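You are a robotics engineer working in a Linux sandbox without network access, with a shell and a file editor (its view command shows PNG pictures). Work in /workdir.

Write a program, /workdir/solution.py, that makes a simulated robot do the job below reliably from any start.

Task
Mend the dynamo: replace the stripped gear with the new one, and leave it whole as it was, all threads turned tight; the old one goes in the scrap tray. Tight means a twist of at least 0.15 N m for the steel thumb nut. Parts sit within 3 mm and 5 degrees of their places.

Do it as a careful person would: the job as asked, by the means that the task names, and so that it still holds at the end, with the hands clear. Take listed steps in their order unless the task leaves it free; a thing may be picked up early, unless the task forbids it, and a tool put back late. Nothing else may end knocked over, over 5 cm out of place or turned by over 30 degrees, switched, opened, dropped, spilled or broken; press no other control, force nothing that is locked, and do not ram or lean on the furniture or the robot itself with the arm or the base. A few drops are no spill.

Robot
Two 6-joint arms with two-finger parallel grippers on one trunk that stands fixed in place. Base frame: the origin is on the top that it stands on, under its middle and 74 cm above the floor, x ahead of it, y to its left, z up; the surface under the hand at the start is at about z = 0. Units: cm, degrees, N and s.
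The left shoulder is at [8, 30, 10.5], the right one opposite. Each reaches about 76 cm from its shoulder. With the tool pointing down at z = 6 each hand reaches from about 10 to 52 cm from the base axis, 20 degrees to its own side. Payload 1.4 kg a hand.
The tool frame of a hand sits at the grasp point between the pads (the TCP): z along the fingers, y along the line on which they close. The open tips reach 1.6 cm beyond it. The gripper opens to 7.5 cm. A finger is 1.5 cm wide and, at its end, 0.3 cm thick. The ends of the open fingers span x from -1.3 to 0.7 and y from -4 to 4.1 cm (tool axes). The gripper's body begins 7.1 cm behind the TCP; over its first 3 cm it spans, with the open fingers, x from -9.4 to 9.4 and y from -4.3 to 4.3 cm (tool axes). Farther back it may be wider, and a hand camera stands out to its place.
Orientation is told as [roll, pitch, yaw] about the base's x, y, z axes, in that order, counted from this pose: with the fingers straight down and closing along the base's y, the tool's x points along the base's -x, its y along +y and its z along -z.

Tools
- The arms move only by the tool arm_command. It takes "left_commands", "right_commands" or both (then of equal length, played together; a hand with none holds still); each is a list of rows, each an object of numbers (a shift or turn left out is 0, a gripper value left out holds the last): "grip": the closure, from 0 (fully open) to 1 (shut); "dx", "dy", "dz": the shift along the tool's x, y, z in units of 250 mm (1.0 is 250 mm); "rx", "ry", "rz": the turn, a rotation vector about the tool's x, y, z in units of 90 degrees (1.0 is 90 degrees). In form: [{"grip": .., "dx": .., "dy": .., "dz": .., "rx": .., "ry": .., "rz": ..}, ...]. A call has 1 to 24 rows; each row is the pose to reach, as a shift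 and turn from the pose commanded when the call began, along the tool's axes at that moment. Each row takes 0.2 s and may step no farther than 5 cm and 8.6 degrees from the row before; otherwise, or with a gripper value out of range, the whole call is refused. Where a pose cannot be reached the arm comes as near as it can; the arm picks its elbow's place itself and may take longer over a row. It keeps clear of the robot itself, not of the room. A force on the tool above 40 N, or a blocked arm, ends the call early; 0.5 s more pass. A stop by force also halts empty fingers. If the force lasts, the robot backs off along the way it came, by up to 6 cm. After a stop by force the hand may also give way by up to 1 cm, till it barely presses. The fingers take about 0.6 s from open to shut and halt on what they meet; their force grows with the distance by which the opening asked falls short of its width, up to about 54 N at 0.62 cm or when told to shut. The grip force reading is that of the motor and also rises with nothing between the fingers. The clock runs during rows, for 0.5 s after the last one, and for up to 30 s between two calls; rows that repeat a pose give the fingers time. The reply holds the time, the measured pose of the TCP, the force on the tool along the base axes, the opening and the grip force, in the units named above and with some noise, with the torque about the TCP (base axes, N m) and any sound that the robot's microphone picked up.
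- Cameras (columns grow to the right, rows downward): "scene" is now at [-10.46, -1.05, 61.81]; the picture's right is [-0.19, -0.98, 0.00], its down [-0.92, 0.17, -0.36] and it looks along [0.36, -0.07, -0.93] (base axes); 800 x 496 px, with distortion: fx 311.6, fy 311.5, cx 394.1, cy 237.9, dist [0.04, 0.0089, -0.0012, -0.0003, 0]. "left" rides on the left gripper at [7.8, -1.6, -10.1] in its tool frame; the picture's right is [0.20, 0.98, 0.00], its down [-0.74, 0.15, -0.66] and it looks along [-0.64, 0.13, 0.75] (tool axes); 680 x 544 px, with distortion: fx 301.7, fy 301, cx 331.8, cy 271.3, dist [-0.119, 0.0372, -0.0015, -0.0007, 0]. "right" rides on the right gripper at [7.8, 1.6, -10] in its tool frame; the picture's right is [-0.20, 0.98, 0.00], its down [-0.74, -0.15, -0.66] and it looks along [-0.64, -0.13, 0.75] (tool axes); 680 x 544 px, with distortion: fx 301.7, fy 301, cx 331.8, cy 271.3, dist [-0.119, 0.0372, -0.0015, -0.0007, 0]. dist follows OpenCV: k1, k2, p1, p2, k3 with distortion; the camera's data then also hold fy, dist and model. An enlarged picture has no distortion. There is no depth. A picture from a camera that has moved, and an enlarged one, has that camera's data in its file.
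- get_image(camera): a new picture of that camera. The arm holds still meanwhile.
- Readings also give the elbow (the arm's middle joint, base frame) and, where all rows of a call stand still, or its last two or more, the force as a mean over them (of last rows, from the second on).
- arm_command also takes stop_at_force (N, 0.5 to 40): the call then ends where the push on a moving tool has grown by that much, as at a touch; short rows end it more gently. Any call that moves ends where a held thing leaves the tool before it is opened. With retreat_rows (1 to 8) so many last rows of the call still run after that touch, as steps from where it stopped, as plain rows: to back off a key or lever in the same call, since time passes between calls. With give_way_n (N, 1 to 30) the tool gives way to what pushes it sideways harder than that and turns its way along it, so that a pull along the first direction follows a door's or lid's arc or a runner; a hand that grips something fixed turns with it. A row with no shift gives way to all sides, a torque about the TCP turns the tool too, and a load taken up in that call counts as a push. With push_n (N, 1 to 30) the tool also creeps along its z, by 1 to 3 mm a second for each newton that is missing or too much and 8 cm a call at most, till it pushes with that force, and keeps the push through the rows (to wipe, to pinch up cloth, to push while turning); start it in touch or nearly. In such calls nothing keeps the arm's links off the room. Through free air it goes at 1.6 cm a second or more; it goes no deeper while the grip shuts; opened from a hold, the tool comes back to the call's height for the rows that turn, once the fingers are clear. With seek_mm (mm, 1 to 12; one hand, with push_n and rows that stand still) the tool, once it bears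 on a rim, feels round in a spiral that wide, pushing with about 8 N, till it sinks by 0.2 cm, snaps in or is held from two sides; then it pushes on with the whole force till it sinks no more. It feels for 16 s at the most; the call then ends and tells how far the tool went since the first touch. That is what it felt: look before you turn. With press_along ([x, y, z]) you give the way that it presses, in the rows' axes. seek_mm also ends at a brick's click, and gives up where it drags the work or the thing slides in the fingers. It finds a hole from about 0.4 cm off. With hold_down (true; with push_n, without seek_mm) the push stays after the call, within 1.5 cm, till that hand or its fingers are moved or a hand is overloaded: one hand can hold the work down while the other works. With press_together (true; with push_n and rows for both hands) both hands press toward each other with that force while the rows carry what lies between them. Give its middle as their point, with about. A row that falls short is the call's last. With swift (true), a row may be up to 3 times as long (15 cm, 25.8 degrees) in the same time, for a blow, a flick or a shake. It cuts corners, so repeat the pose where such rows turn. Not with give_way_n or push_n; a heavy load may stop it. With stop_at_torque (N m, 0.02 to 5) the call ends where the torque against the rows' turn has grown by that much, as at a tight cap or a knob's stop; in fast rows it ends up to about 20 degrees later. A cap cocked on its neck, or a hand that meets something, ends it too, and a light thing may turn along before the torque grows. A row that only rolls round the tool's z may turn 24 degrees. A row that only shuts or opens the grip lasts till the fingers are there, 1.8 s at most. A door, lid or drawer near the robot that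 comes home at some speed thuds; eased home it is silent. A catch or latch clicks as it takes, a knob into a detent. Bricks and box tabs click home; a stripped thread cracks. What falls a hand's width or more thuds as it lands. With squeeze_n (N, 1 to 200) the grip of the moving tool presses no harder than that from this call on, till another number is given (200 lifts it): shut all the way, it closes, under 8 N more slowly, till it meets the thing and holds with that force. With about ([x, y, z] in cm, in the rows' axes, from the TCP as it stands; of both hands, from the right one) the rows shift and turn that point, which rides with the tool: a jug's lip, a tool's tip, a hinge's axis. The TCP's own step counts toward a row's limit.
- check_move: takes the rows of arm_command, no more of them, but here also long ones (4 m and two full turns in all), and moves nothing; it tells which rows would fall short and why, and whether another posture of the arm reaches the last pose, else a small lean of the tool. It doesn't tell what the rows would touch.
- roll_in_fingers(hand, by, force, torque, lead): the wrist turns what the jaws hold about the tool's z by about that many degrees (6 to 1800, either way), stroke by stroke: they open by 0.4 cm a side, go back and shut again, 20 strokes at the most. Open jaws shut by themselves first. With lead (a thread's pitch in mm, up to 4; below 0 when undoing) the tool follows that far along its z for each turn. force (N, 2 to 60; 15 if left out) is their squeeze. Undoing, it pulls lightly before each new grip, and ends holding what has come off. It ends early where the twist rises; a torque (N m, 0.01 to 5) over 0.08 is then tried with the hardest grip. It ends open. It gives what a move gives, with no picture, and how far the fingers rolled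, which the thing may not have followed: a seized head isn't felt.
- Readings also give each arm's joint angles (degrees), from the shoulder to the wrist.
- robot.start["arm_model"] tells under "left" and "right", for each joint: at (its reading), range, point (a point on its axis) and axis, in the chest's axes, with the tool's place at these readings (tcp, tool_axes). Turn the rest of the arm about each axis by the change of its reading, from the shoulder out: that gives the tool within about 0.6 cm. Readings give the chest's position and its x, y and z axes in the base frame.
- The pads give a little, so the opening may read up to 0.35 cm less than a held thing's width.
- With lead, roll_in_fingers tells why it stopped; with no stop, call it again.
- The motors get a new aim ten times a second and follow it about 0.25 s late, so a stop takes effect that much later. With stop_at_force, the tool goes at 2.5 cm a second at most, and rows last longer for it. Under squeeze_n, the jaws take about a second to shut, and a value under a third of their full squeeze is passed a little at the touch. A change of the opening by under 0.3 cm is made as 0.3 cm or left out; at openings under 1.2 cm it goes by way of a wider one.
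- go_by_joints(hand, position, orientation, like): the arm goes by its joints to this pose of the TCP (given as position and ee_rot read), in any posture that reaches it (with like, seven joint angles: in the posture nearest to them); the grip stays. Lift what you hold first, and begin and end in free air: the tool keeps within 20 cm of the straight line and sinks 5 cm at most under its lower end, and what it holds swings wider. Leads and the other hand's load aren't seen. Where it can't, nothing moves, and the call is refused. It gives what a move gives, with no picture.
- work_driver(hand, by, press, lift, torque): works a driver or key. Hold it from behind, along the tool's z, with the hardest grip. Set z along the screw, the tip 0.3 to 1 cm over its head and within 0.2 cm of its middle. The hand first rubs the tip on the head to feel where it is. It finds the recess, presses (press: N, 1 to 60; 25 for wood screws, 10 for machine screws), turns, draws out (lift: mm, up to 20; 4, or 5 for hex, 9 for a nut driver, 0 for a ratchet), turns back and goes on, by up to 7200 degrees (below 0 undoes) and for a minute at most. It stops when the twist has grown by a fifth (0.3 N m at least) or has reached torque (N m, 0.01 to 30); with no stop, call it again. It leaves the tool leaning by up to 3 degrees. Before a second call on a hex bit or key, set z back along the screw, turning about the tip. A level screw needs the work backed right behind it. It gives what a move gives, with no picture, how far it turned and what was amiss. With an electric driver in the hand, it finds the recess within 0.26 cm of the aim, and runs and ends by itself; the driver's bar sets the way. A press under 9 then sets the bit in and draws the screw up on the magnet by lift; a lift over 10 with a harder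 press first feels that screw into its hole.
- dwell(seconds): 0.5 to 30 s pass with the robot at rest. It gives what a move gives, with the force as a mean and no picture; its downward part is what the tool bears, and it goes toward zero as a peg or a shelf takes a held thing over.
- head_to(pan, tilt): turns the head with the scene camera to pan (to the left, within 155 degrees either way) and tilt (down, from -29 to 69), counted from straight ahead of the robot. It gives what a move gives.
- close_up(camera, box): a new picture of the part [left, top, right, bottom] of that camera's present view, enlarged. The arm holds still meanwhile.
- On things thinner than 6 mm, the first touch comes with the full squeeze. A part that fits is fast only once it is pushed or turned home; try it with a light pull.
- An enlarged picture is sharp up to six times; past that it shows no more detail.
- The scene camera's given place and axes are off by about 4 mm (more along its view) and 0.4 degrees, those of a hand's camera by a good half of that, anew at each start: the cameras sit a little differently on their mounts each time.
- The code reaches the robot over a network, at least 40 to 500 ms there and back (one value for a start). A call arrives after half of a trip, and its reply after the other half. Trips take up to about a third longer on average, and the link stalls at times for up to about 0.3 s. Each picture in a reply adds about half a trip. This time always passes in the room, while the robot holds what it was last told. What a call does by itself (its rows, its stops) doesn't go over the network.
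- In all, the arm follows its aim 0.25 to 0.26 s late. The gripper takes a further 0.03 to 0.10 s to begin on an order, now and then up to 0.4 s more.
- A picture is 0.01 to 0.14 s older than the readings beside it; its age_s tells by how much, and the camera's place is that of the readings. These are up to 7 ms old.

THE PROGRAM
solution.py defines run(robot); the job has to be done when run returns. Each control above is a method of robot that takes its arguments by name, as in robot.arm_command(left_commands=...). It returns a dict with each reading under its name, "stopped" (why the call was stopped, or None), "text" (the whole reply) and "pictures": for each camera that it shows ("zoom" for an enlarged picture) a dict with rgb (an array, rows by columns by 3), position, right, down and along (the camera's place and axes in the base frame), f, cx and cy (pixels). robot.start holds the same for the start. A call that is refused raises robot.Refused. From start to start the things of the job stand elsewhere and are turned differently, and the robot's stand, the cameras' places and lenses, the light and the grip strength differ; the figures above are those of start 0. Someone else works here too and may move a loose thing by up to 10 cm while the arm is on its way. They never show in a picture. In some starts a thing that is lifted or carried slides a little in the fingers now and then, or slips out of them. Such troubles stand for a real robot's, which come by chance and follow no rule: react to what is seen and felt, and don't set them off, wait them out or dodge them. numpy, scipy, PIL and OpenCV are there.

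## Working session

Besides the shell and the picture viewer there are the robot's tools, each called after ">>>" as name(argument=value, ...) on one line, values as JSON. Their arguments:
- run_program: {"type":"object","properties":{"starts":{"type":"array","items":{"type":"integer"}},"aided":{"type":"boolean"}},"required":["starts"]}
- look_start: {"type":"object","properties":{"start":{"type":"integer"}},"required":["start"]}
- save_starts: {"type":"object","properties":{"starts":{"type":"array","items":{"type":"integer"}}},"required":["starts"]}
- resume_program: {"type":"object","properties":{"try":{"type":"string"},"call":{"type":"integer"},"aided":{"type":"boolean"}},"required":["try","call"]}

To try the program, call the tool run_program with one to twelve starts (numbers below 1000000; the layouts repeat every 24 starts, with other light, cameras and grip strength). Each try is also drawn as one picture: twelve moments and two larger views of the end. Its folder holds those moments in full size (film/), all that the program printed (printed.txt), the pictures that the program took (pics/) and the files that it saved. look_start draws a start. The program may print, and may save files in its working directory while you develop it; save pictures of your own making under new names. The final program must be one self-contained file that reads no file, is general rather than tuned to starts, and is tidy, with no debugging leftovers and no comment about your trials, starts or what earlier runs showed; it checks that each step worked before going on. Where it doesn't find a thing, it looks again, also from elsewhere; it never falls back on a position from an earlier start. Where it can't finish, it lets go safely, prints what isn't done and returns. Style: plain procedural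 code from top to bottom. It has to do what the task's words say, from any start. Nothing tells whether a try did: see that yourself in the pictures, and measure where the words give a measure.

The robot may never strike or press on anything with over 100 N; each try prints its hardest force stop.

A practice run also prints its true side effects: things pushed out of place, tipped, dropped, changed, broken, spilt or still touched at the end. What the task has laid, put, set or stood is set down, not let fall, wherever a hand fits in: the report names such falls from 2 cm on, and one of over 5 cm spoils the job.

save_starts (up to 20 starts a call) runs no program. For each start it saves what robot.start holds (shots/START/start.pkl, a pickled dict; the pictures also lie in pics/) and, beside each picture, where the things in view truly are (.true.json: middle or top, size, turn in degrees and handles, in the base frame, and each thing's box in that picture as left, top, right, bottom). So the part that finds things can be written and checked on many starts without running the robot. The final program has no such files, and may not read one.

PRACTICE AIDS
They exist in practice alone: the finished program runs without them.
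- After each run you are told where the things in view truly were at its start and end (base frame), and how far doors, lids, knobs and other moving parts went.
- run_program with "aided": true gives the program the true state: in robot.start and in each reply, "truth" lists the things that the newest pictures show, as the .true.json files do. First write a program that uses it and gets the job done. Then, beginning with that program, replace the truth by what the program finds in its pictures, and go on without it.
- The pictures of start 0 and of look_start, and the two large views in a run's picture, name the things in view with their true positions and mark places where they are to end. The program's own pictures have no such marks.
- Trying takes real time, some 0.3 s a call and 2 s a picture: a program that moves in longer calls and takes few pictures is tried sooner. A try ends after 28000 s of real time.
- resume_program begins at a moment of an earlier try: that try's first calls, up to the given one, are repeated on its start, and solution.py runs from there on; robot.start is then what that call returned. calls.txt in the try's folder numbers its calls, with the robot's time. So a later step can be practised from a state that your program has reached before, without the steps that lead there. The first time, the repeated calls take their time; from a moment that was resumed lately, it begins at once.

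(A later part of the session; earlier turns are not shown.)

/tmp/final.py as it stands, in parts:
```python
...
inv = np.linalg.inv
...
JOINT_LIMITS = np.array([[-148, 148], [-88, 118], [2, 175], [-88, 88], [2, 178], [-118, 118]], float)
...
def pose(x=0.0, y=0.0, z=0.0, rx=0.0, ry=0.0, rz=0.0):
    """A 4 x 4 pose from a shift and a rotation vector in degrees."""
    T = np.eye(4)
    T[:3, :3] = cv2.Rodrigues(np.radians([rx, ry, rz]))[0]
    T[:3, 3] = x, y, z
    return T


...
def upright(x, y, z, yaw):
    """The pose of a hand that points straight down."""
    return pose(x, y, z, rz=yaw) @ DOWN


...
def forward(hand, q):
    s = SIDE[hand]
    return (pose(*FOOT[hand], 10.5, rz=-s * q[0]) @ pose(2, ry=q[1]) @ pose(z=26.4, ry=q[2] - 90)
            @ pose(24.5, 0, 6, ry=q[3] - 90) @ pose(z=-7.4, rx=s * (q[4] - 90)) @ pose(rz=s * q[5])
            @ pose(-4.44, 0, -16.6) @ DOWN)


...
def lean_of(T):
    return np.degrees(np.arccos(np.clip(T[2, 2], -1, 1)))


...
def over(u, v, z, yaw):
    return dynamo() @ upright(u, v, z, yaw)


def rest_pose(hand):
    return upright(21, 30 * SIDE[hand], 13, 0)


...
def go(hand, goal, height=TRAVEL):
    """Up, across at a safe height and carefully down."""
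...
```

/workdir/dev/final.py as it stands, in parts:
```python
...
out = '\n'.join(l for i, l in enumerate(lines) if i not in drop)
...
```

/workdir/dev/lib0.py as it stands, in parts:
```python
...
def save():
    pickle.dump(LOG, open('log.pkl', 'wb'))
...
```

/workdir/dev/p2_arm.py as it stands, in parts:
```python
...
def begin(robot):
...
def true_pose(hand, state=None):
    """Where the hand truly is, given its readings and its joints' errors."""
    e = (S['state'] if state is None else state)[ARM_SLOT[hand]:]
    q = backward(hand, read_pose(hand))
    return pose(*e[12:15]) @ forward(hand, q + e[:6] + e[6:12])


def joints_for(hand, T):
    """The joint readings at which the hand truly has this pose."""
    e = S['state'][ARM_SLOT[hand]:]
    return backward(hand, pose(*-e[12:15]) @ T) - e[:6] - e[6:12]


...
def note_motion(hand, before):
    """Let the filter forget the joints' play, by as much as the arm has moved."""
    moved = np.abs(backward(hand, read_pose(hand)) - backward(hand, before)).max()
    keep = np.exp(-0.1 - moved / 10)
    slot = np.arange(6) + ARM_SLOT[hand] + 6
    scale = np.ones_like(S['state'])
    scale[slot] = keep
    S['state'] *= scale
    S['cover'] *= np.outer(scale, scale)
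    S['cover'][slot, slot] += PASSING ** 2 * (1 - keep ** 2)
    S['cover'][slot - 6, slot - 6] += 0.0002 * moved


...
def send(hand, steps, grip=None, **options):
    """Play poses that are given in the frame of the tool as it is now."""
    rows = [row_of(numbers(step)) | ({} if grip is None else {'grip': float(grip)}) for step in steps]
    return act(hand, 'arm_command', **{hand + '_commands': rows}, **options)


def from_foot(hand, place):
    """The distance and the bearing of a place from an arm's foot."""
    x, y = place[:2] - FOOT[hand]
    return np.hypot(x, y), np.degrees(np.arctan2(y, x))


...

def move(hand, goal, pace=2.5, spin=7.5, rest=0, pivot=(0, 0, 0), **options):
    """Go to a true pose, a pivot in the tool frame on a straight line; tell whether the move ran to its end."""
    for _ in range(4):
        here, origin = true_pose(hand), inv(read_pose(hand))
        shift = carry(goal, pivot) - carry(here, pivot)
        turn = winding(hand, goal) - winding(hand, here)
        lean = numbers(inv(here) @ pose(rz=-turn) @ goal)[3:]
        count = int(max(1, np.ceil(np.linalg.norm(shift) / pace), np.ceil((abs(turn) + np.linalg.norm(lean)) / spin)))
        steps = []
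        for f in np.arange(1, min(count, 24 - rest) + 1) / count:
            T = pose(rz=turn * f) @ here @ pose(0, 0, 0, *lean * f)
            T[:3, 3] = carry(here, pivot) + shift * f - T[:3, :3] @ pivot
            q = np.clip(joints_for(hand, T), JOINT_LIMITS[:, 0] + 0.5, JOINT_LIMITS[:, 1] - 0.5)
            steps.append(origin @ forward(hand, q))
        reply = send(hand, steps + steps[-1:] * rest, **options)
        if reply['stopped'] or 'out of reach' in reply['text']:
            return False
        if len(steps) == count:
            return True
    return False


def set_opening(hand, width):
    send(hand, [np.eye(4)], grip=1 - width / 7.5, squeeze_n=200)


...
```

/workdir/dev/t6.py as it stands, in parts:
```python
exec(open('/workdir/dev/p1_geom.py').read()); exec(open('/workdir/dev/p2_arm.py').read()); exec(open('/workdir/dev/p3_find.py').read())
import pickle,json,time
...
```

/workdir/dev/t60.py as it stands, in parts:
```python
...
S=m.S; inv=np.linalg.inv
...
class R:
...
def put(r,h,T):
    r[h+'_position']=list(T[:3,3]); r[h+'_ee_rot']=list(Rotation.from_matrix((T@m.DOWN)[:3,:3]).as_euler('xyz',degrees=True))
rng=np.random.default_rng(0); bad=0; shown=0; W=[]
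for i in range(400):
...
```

```bash
cd /workdir/dev; python3 - <<'E'
p='p2_arm.py'
s=open(p).read()
i=s.index('def move(hand'); j=s.index('def set_opening')
print(s[i:j])
old1="""            q = np.clip(joints_for(hand, T), JOINT_LIMITS[:, 0] + 0.5, JOINT_LIMITS[:, 1] - 0.5)
            steps.append(origin @ forward(hand, q))
        reply = send(hand, steps + steps[-1:] * rest, **options)
"""
new1="""            steps.append(origin @ forward(hand, joints_in_range(hand, T)))
        try:
            reply = send(hand, steps + steps[-1:] * rest, **options)
        except S['robot'].Refused:
            pace, spin = pace / 2, spin / 2
            continue
"""
assert s.count(old1)==1
s=s.replace(old1,new1)
old2='''straight line; tell whether the move ran to its end."""
    for _ in range(4):
'''
assert s.count(old2)==1
s=s.replace(old2,old2.replace('range(4)','range(6)'))
s=s.replace('def move(hand','''def joints_in_range(hand, T):
    """The joint readings for a true pose; far out, where the wrist is at its stop, the fingers lean outward."""
    low, high = JOINT_LIMITS[:, 0] + 0.5, JOINT_LIMITS[:, 1] - 0.5
    outward = pose(*T[:3, 3], rz=from_foot(hand, T[:3, 3])[1])
    for lean in np.arange(0, 30, 0.25):
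        q = joints_for(hand, outward @ pose(ry=-lean) @ inv(outward) @ T)
        if q[3] < high[3]:
            break
    return np.clip(q, low, high)


def move(hand''',1)
open(p,'w').write(s)
E
python3 final.py; time python3 t60.py ../solution.py
cat > t61.py <<'E'
exec(open('t60.py').read().split('rng=np.random')[0])
rng=np.random.default_rng(1); out=[]; W=[]
for i in range(300):
    rb=R(); m.begin(rb); S['state']=rng.multivariate_normal(np.zeros(33),S['cover']); S['state'][-3:]=22.5,10.7,-85
    r=dict(S['read']); put(r,'right',m.forward('right',m.joints_for('right',m.rest_pose('right')))); S['read']=r
    row=[]
    try:
      for z in (11,6.4,8.6,11):
        g=m.over(m.PIN,0,z,200); m.go('right',g,11); T=m.true_pose('right'); row+= [np.linalg.norm((T-g)[:3,3]),m.lean_of(T@m.DOWN)]
      m.go('right',m.upright(20,-12,12.5,20),10.5)
    except Ref: continue
    out.append(row); W.append(np.max(rb.worst,0))
print(len(out),'miss,lean at z=11,6.4,8.6,11'); print(np.percentile(out,[50,90,99],axis=0).round(2)); print(np.max(W,0))
E
python3 t61.py old/solution_050.py; python3 t61.py ../solution.py
```

```text
def move(hand, goal, pace=2.5, spin=7.5, rest=0, pivot=(0, 0, 0), **options):
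    """Go to a true pose, a pivot in the tool frame on a straight line; tell whether the move ran to its end."""
    for _ in range(4):
        here, origin = true_pose(hand), inv(read_pose(hand))
        shift = carry(goal, pivot) - carry(here, pivot)
        turn = winding(hand, goal) - winding(hand, here)
        lean = numbers(inv(here) @ pose(rz=-turn) @ goal)[3:]
        count = int(max(1, np.ceil(np.linalg.norm(shift) / pace), np.ceil((abs(turn) + np.linalg.norm(lean)) / spin)))
        steps = []
        for f in np.arange(1, min(count, 24 - rest) + 1) / count:
            T = pose(rz=turn * f) @ here @ pose(0, 0, 0, *lean * f)
            T[:3, 3] = carry(here, pivot) + shift * f - T[:3, :3] @ pivot
            q = np.clip(joints_for(hand, T), JOINT_LIMITS[:, 0] + 0.5, JOINT_LIMITS[:, 1] - 0.5)
            steps.append(origin @ forward(hand, q))
        reply = send(hand, steps + steps[-1:] * rest, **options)
        if reply['stopped'] or 'out of reach' in reply['text']:
            return False
        if len(steps) == count:
            return True
    return False



unused top ['run']
1862 lines; longest 124 ; over 130: []
refused 0 of 400; worst steps pct [[2.35 2.61 3.02 3.12]
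 [7.08 7.39 7.82 7.94]]
194 miss,lean at z=11,6.4,8.6,11
[[0.6  1.4  0.   0.   0.   0.   0.59 1.39]
 [1.82 4.25 0.   0.   0.   0.   1.81 4.27]
 [2.38 5.72 0.   0.   0.   0.   2.38 5.64]]
[4.43949506 8.58784985]
300 miss,lean at z=11,6.4,8.6,11
[[0.12 1.7  0.   0.   0.   0.   0.   1.75]
 [0.22 4.4  0.   0.   0.   1.   0.   4.25]
 [0.27 6.52 0.   0.5  0.   3.25 0.   6.5 ]]
[3.1234157  7.70962041]
real	0m4.511s
user	0m4.556s
sys	0m0.078s
```

```bash
cd /workdir/runs/051_start1014/pics; python3 - <<'E'
from PIL import Image, ImageDraw
F=['245_left','251_left','255_left','258_left','263_left','276_left']
M=Image.new('RGB',(3*510,2*408))
for i,f in enumerate(F):
    im=Image.open(f+'.png').convert('RGB').resize((510,408)); ImageDraw.Draw(im).text((4,4),f,fill=(255,0,255)); M.paste(im,((i%3)*510,(i//3)*408))
M.save('/tmp/a.png')
E
```

```text
(no output)
```

View /tmp/a.png

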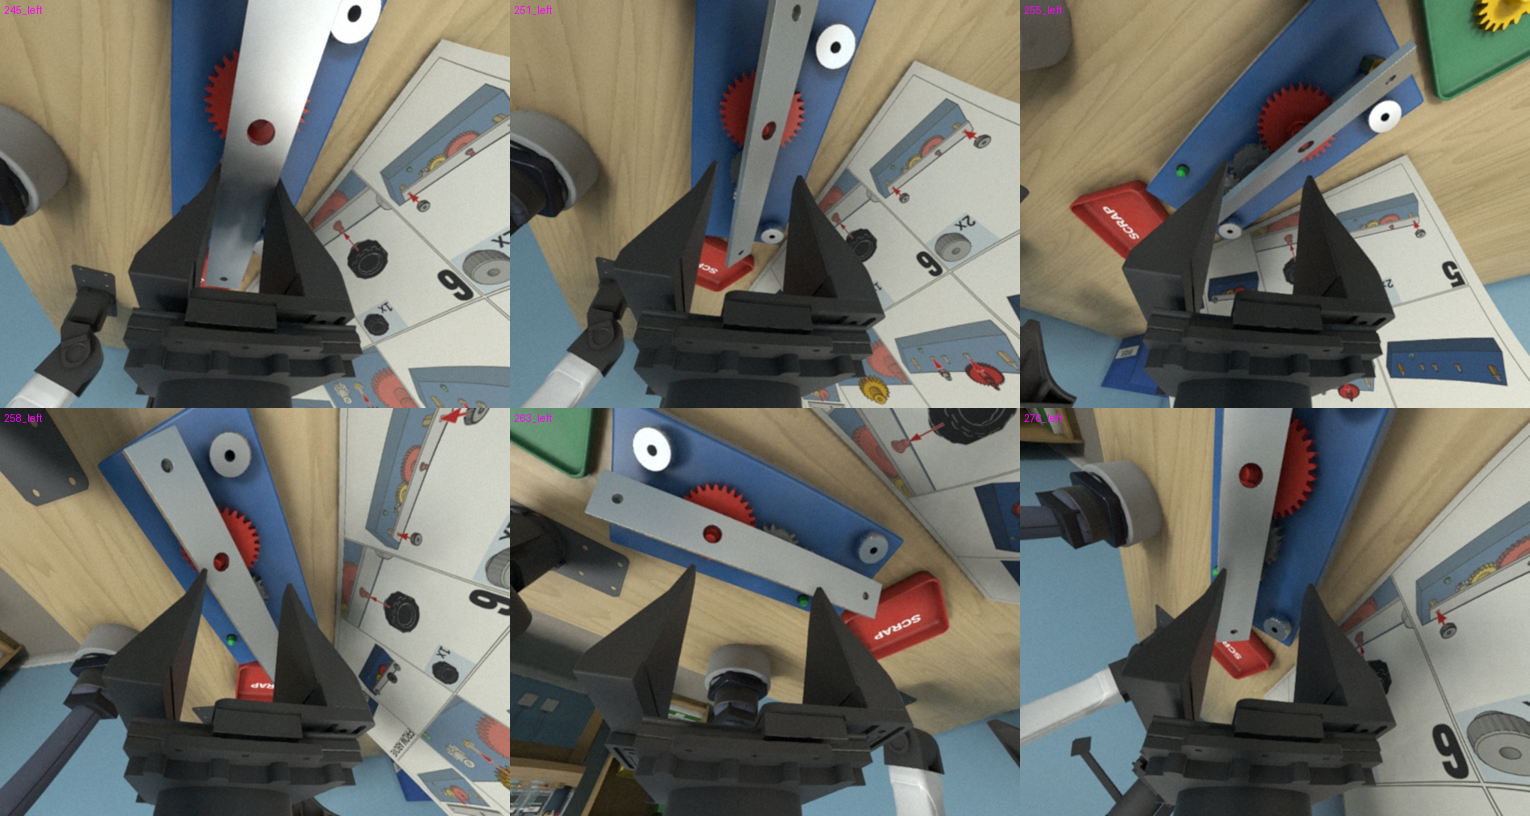

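>>> run_program(starts=[1014,2022,2030,2038,2029,2033,2031,2037,2025,2035,2020,2054])

```text
start 1014: the program ran to its end; ended at 970 s after 548 calls; force stops 0; side effects: none; picture: runs/052_start1014/film.png
truly, at the start (base frame, cm): dynamo case middle [21.3, 10.0, 3.6], turned -83.0 degrees; large gear middle [20.9, 13.4, 5.7], turned -83.0 degrees; new gear middle [21.0, 31.0, 1.3], turned 90.0 degrees; cover bar middle [21.3, 10.0, 6.2], turned -83.0 degrees; steel thumb nut middle [20.1, 19.9, 7.2], turned -83.0 degrees; steel thumb nut middle [22.5, 0.0, 7.2], turned -83.0 degrees; hand knob middle [20.9, 13.4, 7.8], turned -83.0 degrees; stripped gear middle [21.6, 8.5, 4.9], turned -74.0 degrees; scrap tray inside top [20.8, -11.8, 0.4], turned 162.0 degrees; spares tray middle [21.0, 31.0, 0.6], turned -90.0 degrees; scrap tray middle [20.8, -11.8, 1.2], turned 162.0 degrees; dynamo leaflet middle [40.1, 0.8, 13.3], turned -90.0 degrees; tape measure middle [65.0, -43.0, 3.3], turned -70.0 degrees; offcut bin middle [62.0, -58.0, 6.3], turned -90.0 degrees; orange t-shirt middle [28.9, 64.7, 3.1], its own corners (two of the hem, then the upper outer ends) [[32.1, 65.8, 0.9], [29.5, 66.5, 0.1], [23.1, 73.3, 0.1], [31.6, 54.7, 0.2]], the middle of its top edge [24.5, 63.0, 0.2], 21% lying open; magnifying glass middle [63.0, 66.0, 0.9], turned -65.0 degrees
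truly, at the end (base frame, cm): dynamo case middle [20.9, 10.3, 3.6], turned -81.0 degrees; large gear middle [20.3, 13.7, 5.7], turned -81.0 degrees; new gear middle [21.1, 8.8, 4.9], turned -35.0 degrees; cover bar middle [20.8, 10.2, 6.2], turned -81.0 degrees; steel thumb nut middle [19.3, 20.2, 7.2], turned -35.0 degrees; steel thumb nut middle [22.5, 0.4, 7.2], turned 73.0 degrees; hand knob middle [20.3, 13.7, 7.8], turned -81.0 degrees; stripped gear middle [20.3, -12.1, 1.3], turned -139.0 degrees; scrap tray inside top [20.8, -11.8, 0.4], turned 162.0 degrees; spares tray middle [21.0, 31.0, 0.6], turned -90.0 degrees; scrap tray middle [20.8, -11.8, 1.2], turned 162.0 degrees; dynamo leaflet middle [40.1, 0.8, 13.3], turned -90.0 degrees; orange t-shirt middle [28.9, 64.6, 3.0], its own corners (two of the hem, then the upper outer ends) [[32.1, 65.8, 0.9], [29.5, 66.5, 0.1], [23.1, 73.3, 0.1], [31.6, 54.7, 0.2]], the middle of its top edge [24.5, 63.0, 0.2], 21% lying open
The dynamo is mended, and the stripped gear lies in the scrap tray.

start 2022: the program ran to its end; ended at 917 s after 593 calls; force stops 0; side effects: none; picture: runs/052_start2022/film.png
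truly, at the start (base frame, cm): dynamo case middle [21.3, 10.0, 3.6], turned -83.0 degrees; large gear middle [20.9, 13.4, 5.7], turned -83.0 degrees; new gear middle [21.0, 31.0, 1.3], turned 90.0 degrees; cover bar middle [21.3, 10.0, 6.2], turned -83.0 degrees; steel thumb nut middle [20.1, 19.9, 7.2], turned -83.0 degrees; steel thumb nut middle [22.5, 0.0, 7.2], turned -83.0 degrees; hand knob middle [20.9, 13.4, 7.8], turned -83.0 degrees; stripped gear middle [21.6, 8.5, 4.9], turned -74.0 degrees; scrap tray inside top [20.8, -11.8, 0.4], turned 162.0 degrees; spares tray middle [21.0, 31.0, 0.6], turned -90.0 degrees; scrap tray middle [20.8, -11.8, 1.2], turned 162.0 degrees; dynamo leaflet middle [40.1, 0.8, 13.3], turned -90.0 degrees; tape measure middle [65.0, -43.0, 3.3], turned -70.0 degrees; offcut bin middle [62.0, -58.0, 6.3], turned -90.0 degrees; orange t-shirt middle [28.9, 64.7, 3.1], its own corners (two of the hem, then the upper outer ends) [[32.1, 65.8, 0.9], [29.5, 66.5, 0.1], [23.1, 73.3, 0.1], [31.6, 54.7, 0.2]], the middle of its top edge [24.5, 63.0, 0.2], 21% lying open; magnifying glass middle [63.0, 66.0, 0.9], turned -65.0 degrees
truly, at the end (base frame, cm): dynamo case middle [22.4, 9.8, 3.6], turned -72.0 degrees; large gear middle [21.3, 13.2, 5.7], turned -72.0 degrees; new gear middle [22.9, 8.4, 4.9], turned -44.0 degrees; cover bar middle [22.4, 9.9, 6.2], turned -72.0 degrees; steel thumb nut middle [19.3, 19.3, 7.2], turned -26.0 degrees; steel thumb nut middle [25.5, 0.3, 7.2], turned 80.0 degrees; hand knob middle [21.3, 13.2, 7.8], turned -72.0 degrees; stripped gear middle [20.5, -12.0, 1.3], turned -139.0 degrees; scrap tray inside top [20.8, -11.8, 0.4], turned 162.0 degrees; spares tray middle [21.0, 31.0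, 0.6], turned -90.0 degrees; scrap tray middle [20.8, -11.8, 1.2], turned 162.0 degrees; dynamo leaflet middle [41.2, 0.8, 13.3], turned -90.0 degrees; orange t-shirt middle [28.9, 64.6, 3.0], its own corners (two of the hem, then the upper outer ends) [[32.1, 65.8, 0.9], [29.5, 66.5, 0.1], [23.1, 73.3, 0.1], [31.6, 54.7, 0.2]], the middle of its top edge [24.5, 63.0, 0.2], 21% lying open
The dynamo is mended, and the stripped gear lies in the scrap tray.

start 2030: the program ran to its end; ended at 880 s after 536 calls; force stops 0; side effects: none; picture: runs/052_start2030/film.png
truly, at the start (base frame, cm): dynamo case middle [22.9, 10.3, 3.6], turned -90.0 degrees; large gear middle [22.9, 13.8, 5.7], turned -90.0 degrees; new gear middle [21.0, 31.0, 1.3], turned 90.0 degrees; cover bar middle [22.9, 10.3, 6.2], turned -90.0 degrees; steel thumb nut middle [22.9, 20.3, 7.2], turned -90.0 degrees; steel thumb nut middle [23.0, 0.3, 7.2], turned -90.0 degrees; hand knob middle [22.9, 13.8, 7.8], turned -90.0 degrees; stripped gear middle [23.1, 8.8, 4.9], turned -81.0 degrees; scrap tray inside top [20.2, -11.8, 0.4], turned -166.0 degrees; spares tray middle [21.0, 31.0, 0.6], turned -90.0 degrees; dynamo leaflet middle [40.6, 6.9, 13.3], turned -89.0 degrees; scrap tray middle [20.2, -11.8, 1.2], turned -166.0 degrees; tape measure middle [65.0, -43.0, 3.3], turned -70.0 degrees; orange t-shirt middle [28.9, 64.7, 3.1], its own corners (two of the hem, then the upper outer ends) [[32.1, 65.8, 0.9], [29.5, 66.5, 0.1], [23.1, 73.3, 0.1], [31.6, 54.7, 0.2]], the middle of its top edge [24.5, 63.0, 0.2], 21% lying open; offcut bin middle [62.0, -58.0, 6.3], turned -90.0 degrees
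truly, at the end (base frame, cm): dynamo case middle [23.0, 10.7, 3.6], turned -89.0 degrees; large gear middle [23.0, 14.2, 5.7], turned -90.0 degrees; new gear middle [23.0, 9.2, 4.9], turned -45.0 degrees; cover bar middle [23.0, 10.7, 6.2], turned -90.0 degrees; steel thumb nut middle [22.9, 20.7, 7.2], turned -41.0 degrees; steel thumb nut middle [23.1, 0.7, 7.2], turned 61.0 degrees; hand knob middle [23.0, 14.2, 7.8], turned -89.0 degrees; stripped gear middle [19.7, -12.4, 1.3], turned -137.0 degrees; scrap tray inside top [20.2, -11.8, 0.4], turned -166.0 degrees; spares tray middle [21.0, 31.0, 0.6], turned -90.0 degrees; scrap tray middle [20.2, -11.8, 1.2], turned -166.0 degrees; dynamo leaflet middle [40.6, 6.9, 13.3], turned -89.0 degrees; orange t-shirt middle [28.9, 64.6, 3.0], its own corners (two of the hem, then the upper outer ends) [[32.1, 65.8, 0.9], [29.5, 66.5, 0.1], [23.1, 73.3, 0.1], [31.6, 54.7, 0.2]], the middle of its top edge [24.5, 63.0, 0.2], 21% lying open
The dynamo is mended, and the stripped gear lies in the scrap tray.

start 2038: the program ran to its end; ended at 500 s after 264 calls; force stops 0; side effects: none; picture: runs/052_start2038/film.png
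truly, at the start (base frame, cm): dynamo case middle [22.0, 10.7, 3.6], turned -85.0 degrees; large gear middle [21.7, 14.2, 5.7], turned -85.0 degrees; new gear middle [21.0, 31.0, 1.3], turned 90.0 degrees; cover bar middle [22.0, 10.7, 6.2], turned -85.0 degrees; steel thumb nut middle [21.1, 20.7, 7.2], turned -85.0 degrees; steel thumb nut middle [22.9, 0.8, 7.2], turned -85.0 degrees; hand knob middle [21.7, 14.2, 7.8], turned -85.0 degrees; stripped gear middle [22.3, 9.2, 4.9], turned -76.0 degrees; scrap tray inside top [17.7, -11.4, 0.4], turned -156.0 degrees; spares tray middle [21.0, 31.0, 0.6], turned -90.0 degrees; dynamo leaflet middle [40.2, 6.4, 13.3], turned -90.0 degrees; tape measure middle [65.0, -43.0, 3.3], turned -70.0 degrees; scrap tray middle [17.7, -11.4, 1.2], turned -156.0 degrees; orange t-shirt middle [28.9, 64.7, 3.1], its own corners (two of the hem, then the upper outer ends) [[32.1, 65.8, 0.9], [29.5, 66.5, 0.1], [23.1, 73.3, 0.1], [31.6, 54.7, 0.2]], the middle of its top edge [24.5, 63.0, 0.2], 21% lying open; offcut bin middle [62.0, -58.0, 6.3], turned -90.0 degrees
truly, at the end (base frame, cm): dynamo case middle [21.9, 11.0, 3.6], turned -84.0 degrees; large gear middle [21.5, 14.5, 5.7], turned -84.0 degrees; new gear middle [21.0, 31.0, 1.3], turned 90.0 degrees; cover bar middle [21.9, 11.0, 6.2], turned -84.0 degrees; steel thumb nut middle [18.6, 24.4, 1.9], turned 135.0 degrees; steel thumb nut middle [22.9, 1.1, 7.2], turned -84.0 degrees; hand knob middle [21.7, 52.9, 1.1], turned 0.0 degrees; stripped gear middle [22.1, 9.5, 4.9], turned -75.0 degrees; scrap tray inside top [17.7, -11.4, 0.4], turned -156.0 degrees; spares tray middle [21.0, 31.0, 0.6], turned -90.0 degrees; dynamo leaflet middle [40.2, 6.4, 13.3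], turned -90.0 degrees; tape measure middle [65.0, -43.0, 3.3], turned -70.0 degrees; scrap tray middle [17.7, -11.4, 1.2], turned -156.0 degrees; offcut bin middle [62.0, -58.0, 6.3], turned -90.0 degrees; orange t-shirt middle [28.9, 64.7, 3.0], its own corners (two of the hem, then the upper outer ends) [[32.1, 65.8, 0.9], [29.5, 66.5, 0.1], [23.1, 73.3, 0.1], [31.6, 54.7, 0.2]], the middle of its top edge [24.5, 63.0, 0.2], 21% lying open
the left hand has missed its nut
Stopped, as the nut could not be turned upright. Not done: taking the left nut off; taking the right nut off; taking the cover bar off; putting the stripped gear in the scrap tray; fitting the new gear; putting the cover bar back; screwing the left nut tight; screwing the right nut tight; pressing the knob on.

start 2029: the program ran to its end; ended at 811 s after 523 calls; force stops 0; side effects: none; picture: runs/052_start2029/film.png
truly, at the start (base frame, cm): dynamo case middle [21.1, 6.0, 3.6], turned -82.0 degrees; large gear middle [20.7, 9.5, 5.7], turned -82.0 degrees; new gear middle [21.0, 31.0, 1.3], turned 90.0 degrees; cover bar middle [21.1, 6.0, 6.2], turned -82.0 degrees; steel thumb nut middle [19.7, 15.9, 7.2], turned -82.0 degrees; steel thumb nut middle [22.5, -3.9, 7.2], turned -82.0 degrees; hand knob middle [20.7, 9.5, 7.8], turned -82.0 degrees; stripped gear middle [21.5, 4.5, 4.9], turned -73.0 degrees; scrap tray inside top [21.6, -16.1, 0.4], turned -72.0 degrees; spares tray middle [21.0, 31.0, 0.6], turned -90.0 degrees; dynamo leaflet middle [40.0, 7.0, 13.3], turned -90.0 degrees; scrap tray middle [21.6, -16.1, 1.2], turned -72.0 degrees; tape measure middle [65.0, -43.0, 3.3], turned -70.0 degrees; orange t-shirt middle [28.9, 64.7, 3.1],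 its own corners (two of the hem, then the upper outer ends) [[32.1, 65.8, 0.9], [29.5, 66.5, 0.1], [23.1, 73.3, 0.1], [31.6, 54.7, 0.2]], the middle of its top edge [24.5, 63.0, 0.2], 21% lying open; offcut bin middle [62.0, -58.0, 6.3], turned -90.0 degrees
truly, at the end (base frame, cm): dynamo case middle [20.9, 6.1, 3.6], turned -82.0 degrees; large gear middle [20.5, 9.6, 5.7], turned -82.0 degrees; new gear middle [21.2, 4.6, 4.9], turned -37.0 degrees; cover bar middle [20.9, 6.1, 6.2], turned -82.0 degrees; steel thumb nut middle [19.6, 16.0, 7.2], turned -61.0 degrees; steel thumb nut middle [22.3, -3.8, 7.2], turned 93.0 degrees; hand knob middle [20.5, 9.6, 7.8], turned -82.0 degrees; stripped gear middle [21.6, -16.6, 1.3], turned -150.0 degrees; scrap tray inside top [21.6, -16.1, 0.4], turned -72.0 degrees; spares tray middle [21.0, 31.0, 0.6], turned -90.0 degrees; scrap tray middle [21.6, -16.1, 1.2], turned -72.0 degrees; dynamo leaflet middle [40.0, 7.0, 13.3], turned -90.0 degrees; orange t-shirt middle [28.9, 64.6, 3.0], its own corners (two of the hem, then the upper outer ends) [[32.1, 65.8, 0.9], [29.5, 66.5, 0.1], [23.1, 73.3, 0.1], [31.6, 54.7, 0.2]], the middle of its top edge [24.5, 63.0, 0.2], 21% lying open
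The dynamo is mended, and the stripped gear lies in the scrap tray.

start 2033: the program ran to its end; ended at 878 s after 549 calls; force stops 0; side effects: none; picture: runs/052_start2033/film.png
truly, at the start (base frame, cm): dynamo case middle [19.2, 7.2, 3.6], turned -84.0 degrees; large gear middle [18.9, 10.7, 5.7], turned -84.0 degrees; new gear middle [21.0, 31.0, 1.3], turned 90.0 degrees; cover bar middle [19.2, 7.2, 6.2], turned -84.0 degrees; steel thumb nut middle [18.2, 17.2, 7.2], turned -84.0 degrees; steel thumb nut middle [20.2, -2.7, 7.2], turned -84.0 degrees; hand knob middle [18.9, 10.7, 7.8], turned -84.0 degrees; stripped gear middle [19.5, 5.7, 4.9], turned -75.0 degrees; scrap tray inside top [22.7, -18.0, 0.4], turned -93.0 degrees; spares tray middle [21.0, 31.0, 0.6], turned -90.0 degrees; scrap tray middle [22.7, -18.0, 1.2], turned -93.0 degrees; dynamo leaflet middle [39.8, -1.9, 13.3], turned -90.0 degrees; tape measure middle [65.0, -43.0, 3.3], turned -70.0 degrees; offcut bin middle [62.0, -58.0, 6.3], turned -90.0 degrees; orange t-shirt middle [28.9, 64.7, 3.1], its own corners (two of the hem, then the upper outer ends) [[32.1, 65.8, 0.9], [29.5, 66.5, 0.1], [23.1, 73.3, 0.1], [31.6, 54.7, 0.2]], the middle of its top edge [24.5, 63.0, 0.2], 21% lying open; magnifying glass middle [63.0, 66.0, 0.9], turned -65.0 degrees
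truly, at the end (base frame, cm): dynamo case middle [19.3, 7.5, 3.6], turned -85.0 degrees; large gear middle [19.0, 11.0, 5.7], turned -85.0 degrees; new gear middle [19.4, 5.9, 4.9], turned -40.0 degrees; cover bar middle [19.2, 7.4, 6.2], turned -85.0 degrees; steel thumb nut middle [18.5, 17.4, 7.2], turned -48.0 degrees; steel thumb nut middle [20.2, -2.5, 7.2], turned 90.0 degrees; hand knob middle [19.0, 11.0, 7.8], turned -85.0 degrees; stripped gear middle [22.4, -18.6, 1.3], turned -155.0 degrees; scrap tray inside top [22.7, -18.0, 0.4], turned -93.0 degrees; spares tray middle [21.0, 31.0, 0.6], turned -90.0 degrees; scrap tray middle [22.7, -18.0, 1.2], turned -93.0 degrees; dynamo leaflet middle [39.8, -1.9, 13.3], turned -90.0 degrees; orange t-shirt middle [28.9, 64.6, 3.0], its own corners (two of the hem, then the upper outer ends) [[32.1, 65.8, 0.9], [29.5, 66.5, 0.1], [23.1, 73.3, 0.1], [31.6, 54.7, 0.2]], the middle of its top edge [24.5, 63.0, 0.2], 21% lying open
The dynamo is mended, and the stripped gear lies in the scrap tray.

start 2031: the program ran to its end; ended at 886 s after 582 calls; force stops 0; side effects: none; picture: runs/052_start2031/film.png
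truly, at the start (base frame, cm): dynamo case middle [14.6, 8.0, 3.6], turned -93.0 degrees; large gear middle [14.8, 11.5, 5.7], turned -93.0 degrees; new gear middle [21.0, 36.0, 1.3], turned 90.0 degrees; cover bar middle [14.6, 8.0, 6.2], turned -93.0 degrees; steel thumb nut middle [15.2, 17.9, 7.2], turned -93.0 degrees; steel thumb nut middle [14.1, -2.0, 7.2], turned -93.0 degrees; hand knob middle [14.8, 11.5, 7.8], turned -93.0 degrees; stripped gear middle [14.7, 6.4, 4.9], turned -84.0 degrees; scrap tray inside top [21.0, -12.5, 0.4], turned -90.0 degrees; spares tray middle [21.0, 36.0, 0.6], turned -90.0 degrees; dynamo leaflet middle [40.1, 7.4, 13.3], turned -95.0 degrees; tape measure middle [65.0, -38.0, 3.3], turned -70.0 degrees; scrap tray middle [21.0, -12.5, 1.2], turned -90.0 degrees; offcut bin middle [62.0, -53.0, 6.3], turned -90.0 degrees; orange t-shirt middle [28.9, 69.7, 3.1], its own corners (two of the hem, then the upper outer ends) [[32.1, 70.8, 0.9], [29.5, 71.5, 0.1], [23.1, 78.3, 0.1], [31.6, 59.7, 0.2]], the middle of its top edge [24.5, 68.0, 0.2], 21% lying open
truly, at the end (base frame, cm): dynamo case middle [15.2, 8.8, 3.6], turned -97.0 degrees; large gear middle [15.7, 12.3, 5.7], turned -96.0 degrees; new gear middle [15.1, 7.2, 4.9], turned -70.0 degrees; cover bar middle [15.2, 8.9, 6.2], turned -97.0 degrees; steel thumb nut middle [16.4, 18.7, 7.2], turned -19.0 degrees; steel thumb nut middle [14.1, -1.2, 7.2], turned 75.0 degrees; hand knob middle [15.7, 12.3, 7.8], turned -97.0 degrees; stripped gear middle [20.7, -13.0, 1.3], turned -141.0 degrees; scrap tray inside top [21.0, -12.5, 0.4], turned -90.0 degrees; spares tray middle [21.0, 36.0, 0.6], turned -90.0 degrees; scrap tray middle [21.0, -12.5, 1.2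], turned -90.0 degrees; dynamo leaflet middle [40.1, 7.4, 13.3], turned -95.0 degrees; orange t-shirt middle [28.9, 69.7, 3.1], its own corners (two of the hem, then the upper outer ends) [[32.1, 70.8, 0.9], [29.5, 71.5, 0.1], [23.1, 78.3, 0.1], [31.6, 59.7, 0.2]], the middle of its top edge [24.5, 68.0, 0.2], 21% lying open
The dynamo is mended, and the stripped gear lies in the scrap tray.

start 2037: the program ran to its end; ended at 908 s after 555 calls; force stops 0; side effects: none; picture: runs/052_start2037/film.png
truly, at the start (base frame, cm): dynamo case middle [17.9, 4.2, 3.6], turned -61.0 degrees; large gear middle [16.2, 7.2, 5.7], turned -61.0 degrees; new gear middle [21.0, 31.0, 1.3], turned 90.0 degrees; cover bar middle [17.9, 4.2, 6.2], turned -61.0 degrees; steel thumb nut middle [13.0, 12.9, 7.2], turned -61.0 degrees; steel thumb nut middle [22.8, -4.5, 7.2], turned -61.0 degrees; hand knob middle [16.2, 7.2, 7.8], turned -61.0 degrees; stripped gear middle [18.8, 2.9, 4.9], turned -52.0 degrees; scrap tray inside top [21.6, -19.2, 0.4], turned -86.0 degrees; spares tray middle [21.0, 31.0, 0.6], turned -90.0 degrees; scrap tray middle [21.6, -19.2, 1.2], turned -86.0 degrees; dynamo leaflet middle [40.0, 7.0, 13.3], turned -90.0 degrees; tape measure middle [65.0, -43.0, 3.3], turned -70.0 degrees; orange t-shirt middle [28.9, 64.7, 3.1], its own corners (two of the hem, then the upper outer ends) [[32.1, 65.8, 0.9], [29.5, 66.5, 0.1], [23.1, 73.3, 0.1], [31.6, 54.7, 0.2]], the middle of its top edge [24.5, 63.0, 0.2], 21% lying open; offcut bin middle [62.0, -58.0, 6.3], turned -90.0 degrees
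truly, at the end (base frame, cm): dynamo case middle [18.3, 4.3, 3.6], turned -59.0 degrees; large gear middle [16.5, 7.3, 5.7], turned -59.0 degrees; new gear middle [19.1, 3.0, 4.9], turned -14.0 degrees; cover bar middle [18.3, 4.3, 6.2], turned -59.0 degrees; steel thumb nut middle [13.1, 12.9, 7.2], turned -33.0 degrees; steel thumb nut middle [23.4, -4.2, 7.2], turned 113.0 degrees; hand knob middle [16.5, 7.3, 7.8], turned -59.0 degrees; stripped gear middle [21.2, -19.7, 1.3], turned -157.0 degrees; scrap tray inside top [21.6, -19.2, 0.4], turned -86.0 degrees; spares tray middle [21.0, 31.0, 0.6], turned -90.0 degrees; scrap tray middle [21.6, -19.2, 1.2], turned -86.0 degrees; dynamo leaflet middle [40.0, 7.0, 13.3], turned -90.0 degrees; orange t-shirt middle [28.9, 64.7, 3.0], its own corners (two of the hem, then the upper outer ends) [[32.1, 65.8, 0.9], [29.5, 66.5, 0.1], [23.1, 73.3, 0.1], [31.6, 54.7, 0.2]], the middle of its top edge [24.5, 63.0, 0.2], 21% lying open
The dynamo is mended, and the stripped gear lies in the scrap tray.

start 2025: the program ran to its end; ended at 999 s after 551 calls; force stops 0; side effects: none; picture: runs/052_start2025/film.png
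truly, at the start (base frame, cm): dynamo case middle [19.2, 5.2, 3.6], turned -110.0 degrees; large gear middle [20.4, 8.5, 5.7], turned -110.0 degrees; new gear middle [21.0, 31.0, 1.3], turned 90.0 degrees; cover bar middle [19.2, 5.2, 6.2], turned -110.0 degrees; steel thumb nut middle [22.6, 14.6, 7.2], turned -110.0 degrees; steel thumb nut middle [15.8, -4.2, 7.2], turned -110.0 degrees; hand knob middle [20.4, 8.5, 7.8], turned -110.0 degrees; stripped gear middle [18.8, 3.8, 4.9], turned -101.0 degrees; scrap tray inside top [21.9, -22.3, 0.4], turned -85.0 degrees; spares tray middle [21.0, 31.0, 0.6], turned -90.0 degrees; scrap tray middle [21.9, -22.3, 1.2], turned -85.0 degrees; dynamo leaflet middle [40.0, 7.0, 13.3], turned -90.0 degrees; tape measure middle [65.0, -43.0, 3.3], turned -70.0 degrees; orange t-shirt middle [28.9, 64.7, 3.1], its own corners (two of the hem, then the upper outer ends) [[32.1, 65.8, 0.9], [29.5, 66.5, 0.1], [23.1, 73.3, 0.1], [31.6, 54.7, 0.2]], the middle of its top edge [24.5, 63.0, 0.2], 21% lying open; offcut bin middle [62.0, -58.0, 6.3], turned -90.0 degrees
truly, at the end (base frame, cm): dynamo case middle [19.1, 5.4, 3.6], turned -111.0 degrees; large gear middle [20.3, 8.7, 5.7], turned -111.0 degrees; new gear middle [18.5, 4.0, 4.9], turned -66.0 degrees; cover bar middle [19.1, 5.4, 6.2], turned -111.0 degrees; steel thumb nut middle [22.6, 14.8, 7.2], turned -124.0 degrees; steel thumb nut middle [15.5, -3.9, 7.2], turned 83.0 degrees; hand knob middle [20.3, 8.7, 7.8], turned -111.0 degrees; stripped gear middle [21.4, -22.2, 1.3], turned 150.0 degrees; scrap tray inside top [21.9, -22.3, 0.4], turned -85.0 degrees; spares tray middle [21.0, 31.0, 0.6], turned -90.0 degrees; scrap tray middle [21.9, -22.3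, 1.2], turned -85.0 degrees; dynamo leaflet middle [40.0, 7.0, 13.3], turned -90.0 degrees; orange t-shirt middle [28.9, 64.6, 3.0], its own corners (two of the hem, then the upper outer ends) [[32.1, 65.8, 0.9], [29.5, 66.5, 0.1], [23.1, 73.3, 0.1], [31.6, 54.7, 0.2]], the middle of its top edge [24.5, 63.0, 0.2], 21% lying open
The dynamo is mended, and the stripped gear lies in the scrap tray.

start 2035: the program ran to its end; ended at 975 s after 579 calls; force stops 0; side effects: none; picture: runs/052_start2035/film.png
truly, at the start (base frame, cm): dynamo case middle [12.7, 5.7, 3.6], turned -91.0 degrees; large gear middle [12.7, 9.2, 5.7], turned -91.0 degrees; new gear middle [21.0, 31.0, 1.3], turned 90.0 degrees; cover bar middle [12.7, 5.7, 6.2], turned -91.0 degrees; steel thumb nut middle [12.8, 15.7, 7.2], turned -91.0 degrees; steel thumb nut middle [12.6, -4.3, 7.2], turned -91.0 degrees; hand knob middle [12.7, 9.2, 7.8], turned -91.0 degrees; stripped gear middle [12.8, 4.2, 4.9], turned -82.0 degrees; scrap tray inside top [21.8, -20.6, 0.4], turned -93.0 degrees; spares tray middle [21.0, 31.0, 0.6], turned -90.0 degrees; scrap tray middle [21.8, -20.6, 1.2], turned -93.0 degrees; dynamo leaflet middle [40.1, 8.0, 13.3], turned -92.0 degrees; tape measure middle [65.0, -43.0, 3.3], turned -70.0 degrees; orange t-shirt middle [28.9, 64.7, 3.1], its own corners (two of the hem, then the upper outer ends) [[32.1, 65.8, 0.9], [29.5, 66.5, 0.1], [23.1, 73.3, 0.1], [31.6, 54.7, 0.2]], the middle of its top edge [24.5, 63.0, 0.2], 21% lying open; offcut bin middle [62.0, -58.0, 6.3], turned -90.0 degrees
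truly, at the end (base frame, cm): dynamo case middle [12.9, 6.1, 3.6], turned -91.0 degrees; large gear middle [12.9, 9.6, 5.7], turned -91.0 degrees; new gear middle [12.8, 4.5, 4.9], turned -46.0 degrees; cover bar middle [12.8, 6.1, 6.2], turned -91.0 degrees; steel thumb nut middle [13.0, 16.1, 7.2], turned -27.0 degrees; steel thumb nut middle [12.7, -3.9, 7.2], turned 103.0 degrees; hand knob middle [12.9, 9.6, 7.8], turned -91.0 degrees; stripped gear middle [21.5, -20.9, 1.3], turned -161.0 degrees; scrap tray inside top [21.8, -20.6, 0.4], turned -93.0 degrees; spares tray middle [21.0, 31.0, 0.6], turned -90.0 degrees; scrap tray middle [21.8, -20.6, 1.2], turned -93.0 degrees; dynamo leaflet middle [40.1, 8.0, 13.3], turned -92.0 degrees; orange t-shirt middle [28.9, 64.7, 3.1], its own corners (two of the hem, then the upper outer ends) [[32.1, 65.8, 0.9], [29.5, 66.5, 0.1], [23.1, 73.3, 0.1], [31.6, 54.7, 0.2]], the middle of its top edge [24.5, 63.0, 0.2], 21% lying open
The dynamo is mended, and the stripped gear lies in the scrap tray.

start 2020: the program ran to its end; ended at 938 s after 586 calls; force stops 0; side effects: none; picture: runs/052_start2020/film.png
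truly, at the start (base frame, cm): dynamo case middle [18.5, 7.4, 3.6], turned -67.0 degrees; large gear middle [17.2, 10.6, 5.7], turned -67.0 degrees; new gear middle [21.0, 31.0, 1.3], turned 90.0 degrees; cover bar middle [18.5, 7.4, 6.2], turned -67.0 degrees; steel thumb nut middle [14.6, 16.6, 7.2], turned -67.0 degrees; steel thumb nut middle [22.4, -1.8, 7.2], turned -67.0 degrees; hand knob middle [17.2, 10.6, 7.8], turned -67.0 degrees; stripped gear middle [19.2, 6.0, 4.9], turned -58.0 degrees; scrap tray inside top [22.0, -17.1, 0.4], turned -95.0 degrees; spares tray middle [21.0, 31.0, 0.6], turned -90.0 degrees; dynamo leaflet middle [40.4, 9.6, 13.3], turned -91.0 degrees; scrap tray middle [22.0, -17.1, 1.2], turned -95.0 degrees; tape measure middle [65.0, -43.0, 3.3], turned -70.0 degrees; orange t-shirt middle [28.9, 64.7, 3.1], its own corners (two of the hem, then the upper outer ends) [[32.1, 65.8, 0.9], [29.5, 66.5, 0.1], [23.1, 73.3, 0.1], [31.6, 54.7, 0.2]], the middle of its top edge [24.5, 63.0, 0.2], 21% lying open; offcut bin middle [62.0, -58.0, 6.3], turned -90.0 degrees
truly, at the end (base frame, cm): dynamo case middle [18.1, 7.5, 3.6], turned -68.0 degrees; large gear middle [16.7, 10.7, 5.7], turned -67.0 degrees; new gear middle [18.6, 6.1, 4.9], turned -23.0 degrees; cover bar middle [18.1, 7.6, 6.2], turned -68.0 degrees; steel thumb nut middle [14.3, 16.7, 7.2], turned 14.0 degrees; steel thumb nut middle [21.9, -1.7, 7.2], turned 102.0 degrees; hand knob middle [16.7, 10.7, 7.8], turned -67.0 degrees; stripped gear middle [21.8, -17.9, 1.3], turned -154.0 degrees; scrap tray inside top [22.0, -17.1, 0.4], turned -95.0 degrees; spares tray middle [21.0, 31.0, 0.6], turned -90.0 degrees; scrap tray middle [22.0, -17.1, 1.2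], turned -95.0 degrees; dynamo leaflet middle [40.4, 9.6, 13.3], turned -91.0 degrees; orange t-shirt middle [28.9, 64.6, 3.0], its own corners (two of the hem, then the upper outer ends) [[32.1, 65.8, 0.9], [29.5, 66.5, 0.1], [23.1, 73.3, 0.1], [31.6, 54.7, 0.2]], the middle of its top edge [24.5, 63.0, 0.2], 21% lying open
The dynamo is mended, and the stripped gear lies in the scrap tray.

start 2054: the program ran to its end; ended at 834 s after 525 calls; force stops 0; side effects: none; picture: runs/052_start2054/film.png
truly, at the start (base frame, cm): dynamo case middle [22.9, 10.3, 3.6], turned -90.0 degrees; large gear middle [22.9, 13.8, 5.7], turned -90.0 degrees; small gear middle [23.0, 5.7, 4.9], turned -90.0 degrees; new gear middle [21.0, 31.0, 1.3], turned 90.0 degrees; cover bar middle [22.9, 10.3, 6.2], turned -90.0 degrees; steel thumb nut middle [22.9, 20.3, 7.2], turned -90.0 degrees; steel thumb nut middle [23.0, 0.3, 7.2], turned -90.0 degrees; hand knob middle [22.9, 13.8, 7.8], turned -90.0 degrees; stripped gear middle [23.1, 8.8, 4.9], turned -81.0 degrees; scrap tray inside top [20.2, -11.8, 0.4], turned -166.0 degrees; spares tray middle [21.0, 31.0, 0.6], turned -90.0 degrees; dynamo leaflet middle [40.6, 7.0, 13.3], turned -89.0 degrees; scrap tray middle [20.2, -11.8, 1.2], turned -166.0 degrees; tape measure middle [65.0, -43.0, 3.3], turned -70.0 degrees; orange t-shirt middle [28.9, 64.7, 3.1], its own corners (two of the hem, then the upper outer ends) [[32.1, 65.8, 0.9], [29.5, 66.5, 0.1], [23.1, 73.3, 0.1], [31.6, 54.7, 0.2]], the middle of its top edge [24.5, 63.0, 0.2], 21% lying open; offcut bin middle [62.0, -58.0, 6.3], turned -90.0 degrees
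truly, at the end (base frame, cm): dynamo case middle [22.6, 10.4, 3.6], turned -89.0 degrees; large gear middle [22.6, 13.9, 5.7], turned -89.0 degrees; new gear middle [22.7, 8.9, 4.9], turned -45.0 degrees; cover bar middle [22.6, 10.4, 6.2], turned -89.0 degrees; steel thumb nut middle [22.4, 20.4, 7.2], turned -49.0 degrees; steel thumb nut middle [22.9, 0.4, 7.2], turned 60.0 degrees; hand knob middle [22.6, 13.9, 7.8], turned -89.0 degrees; stripped gear middle [19.8, -12.4, 1.3], turned -139.0 degrees; scrap tray inside top [20.2, -11.8, 0.4], turned -166.0 degrees; spares tray middle [21.0, 31.0, 0.6], turned -90.0 degrees; scrap tray middle [20.2, -11.8, 1.2], turned -166.0 degrees; dynamo leaflet middle [40.6, 7.0, 13.3], turned -89.0 degrees; orange t-shirt middle [28.9, 64.7, 3.1], its own corners (two of the hem, then the upper outer ends) [[32.1, 65.8, 0.9], [29.5, 66.5, 0.1], [23.1, 73.3, 0.1], [31.6, 54.7, 0.2]], the middle of its top edge [24.5, 63.0, 0.2], 21% lying open
The dynamo is mended, and the stripped gear lies in the scrap tray.
```

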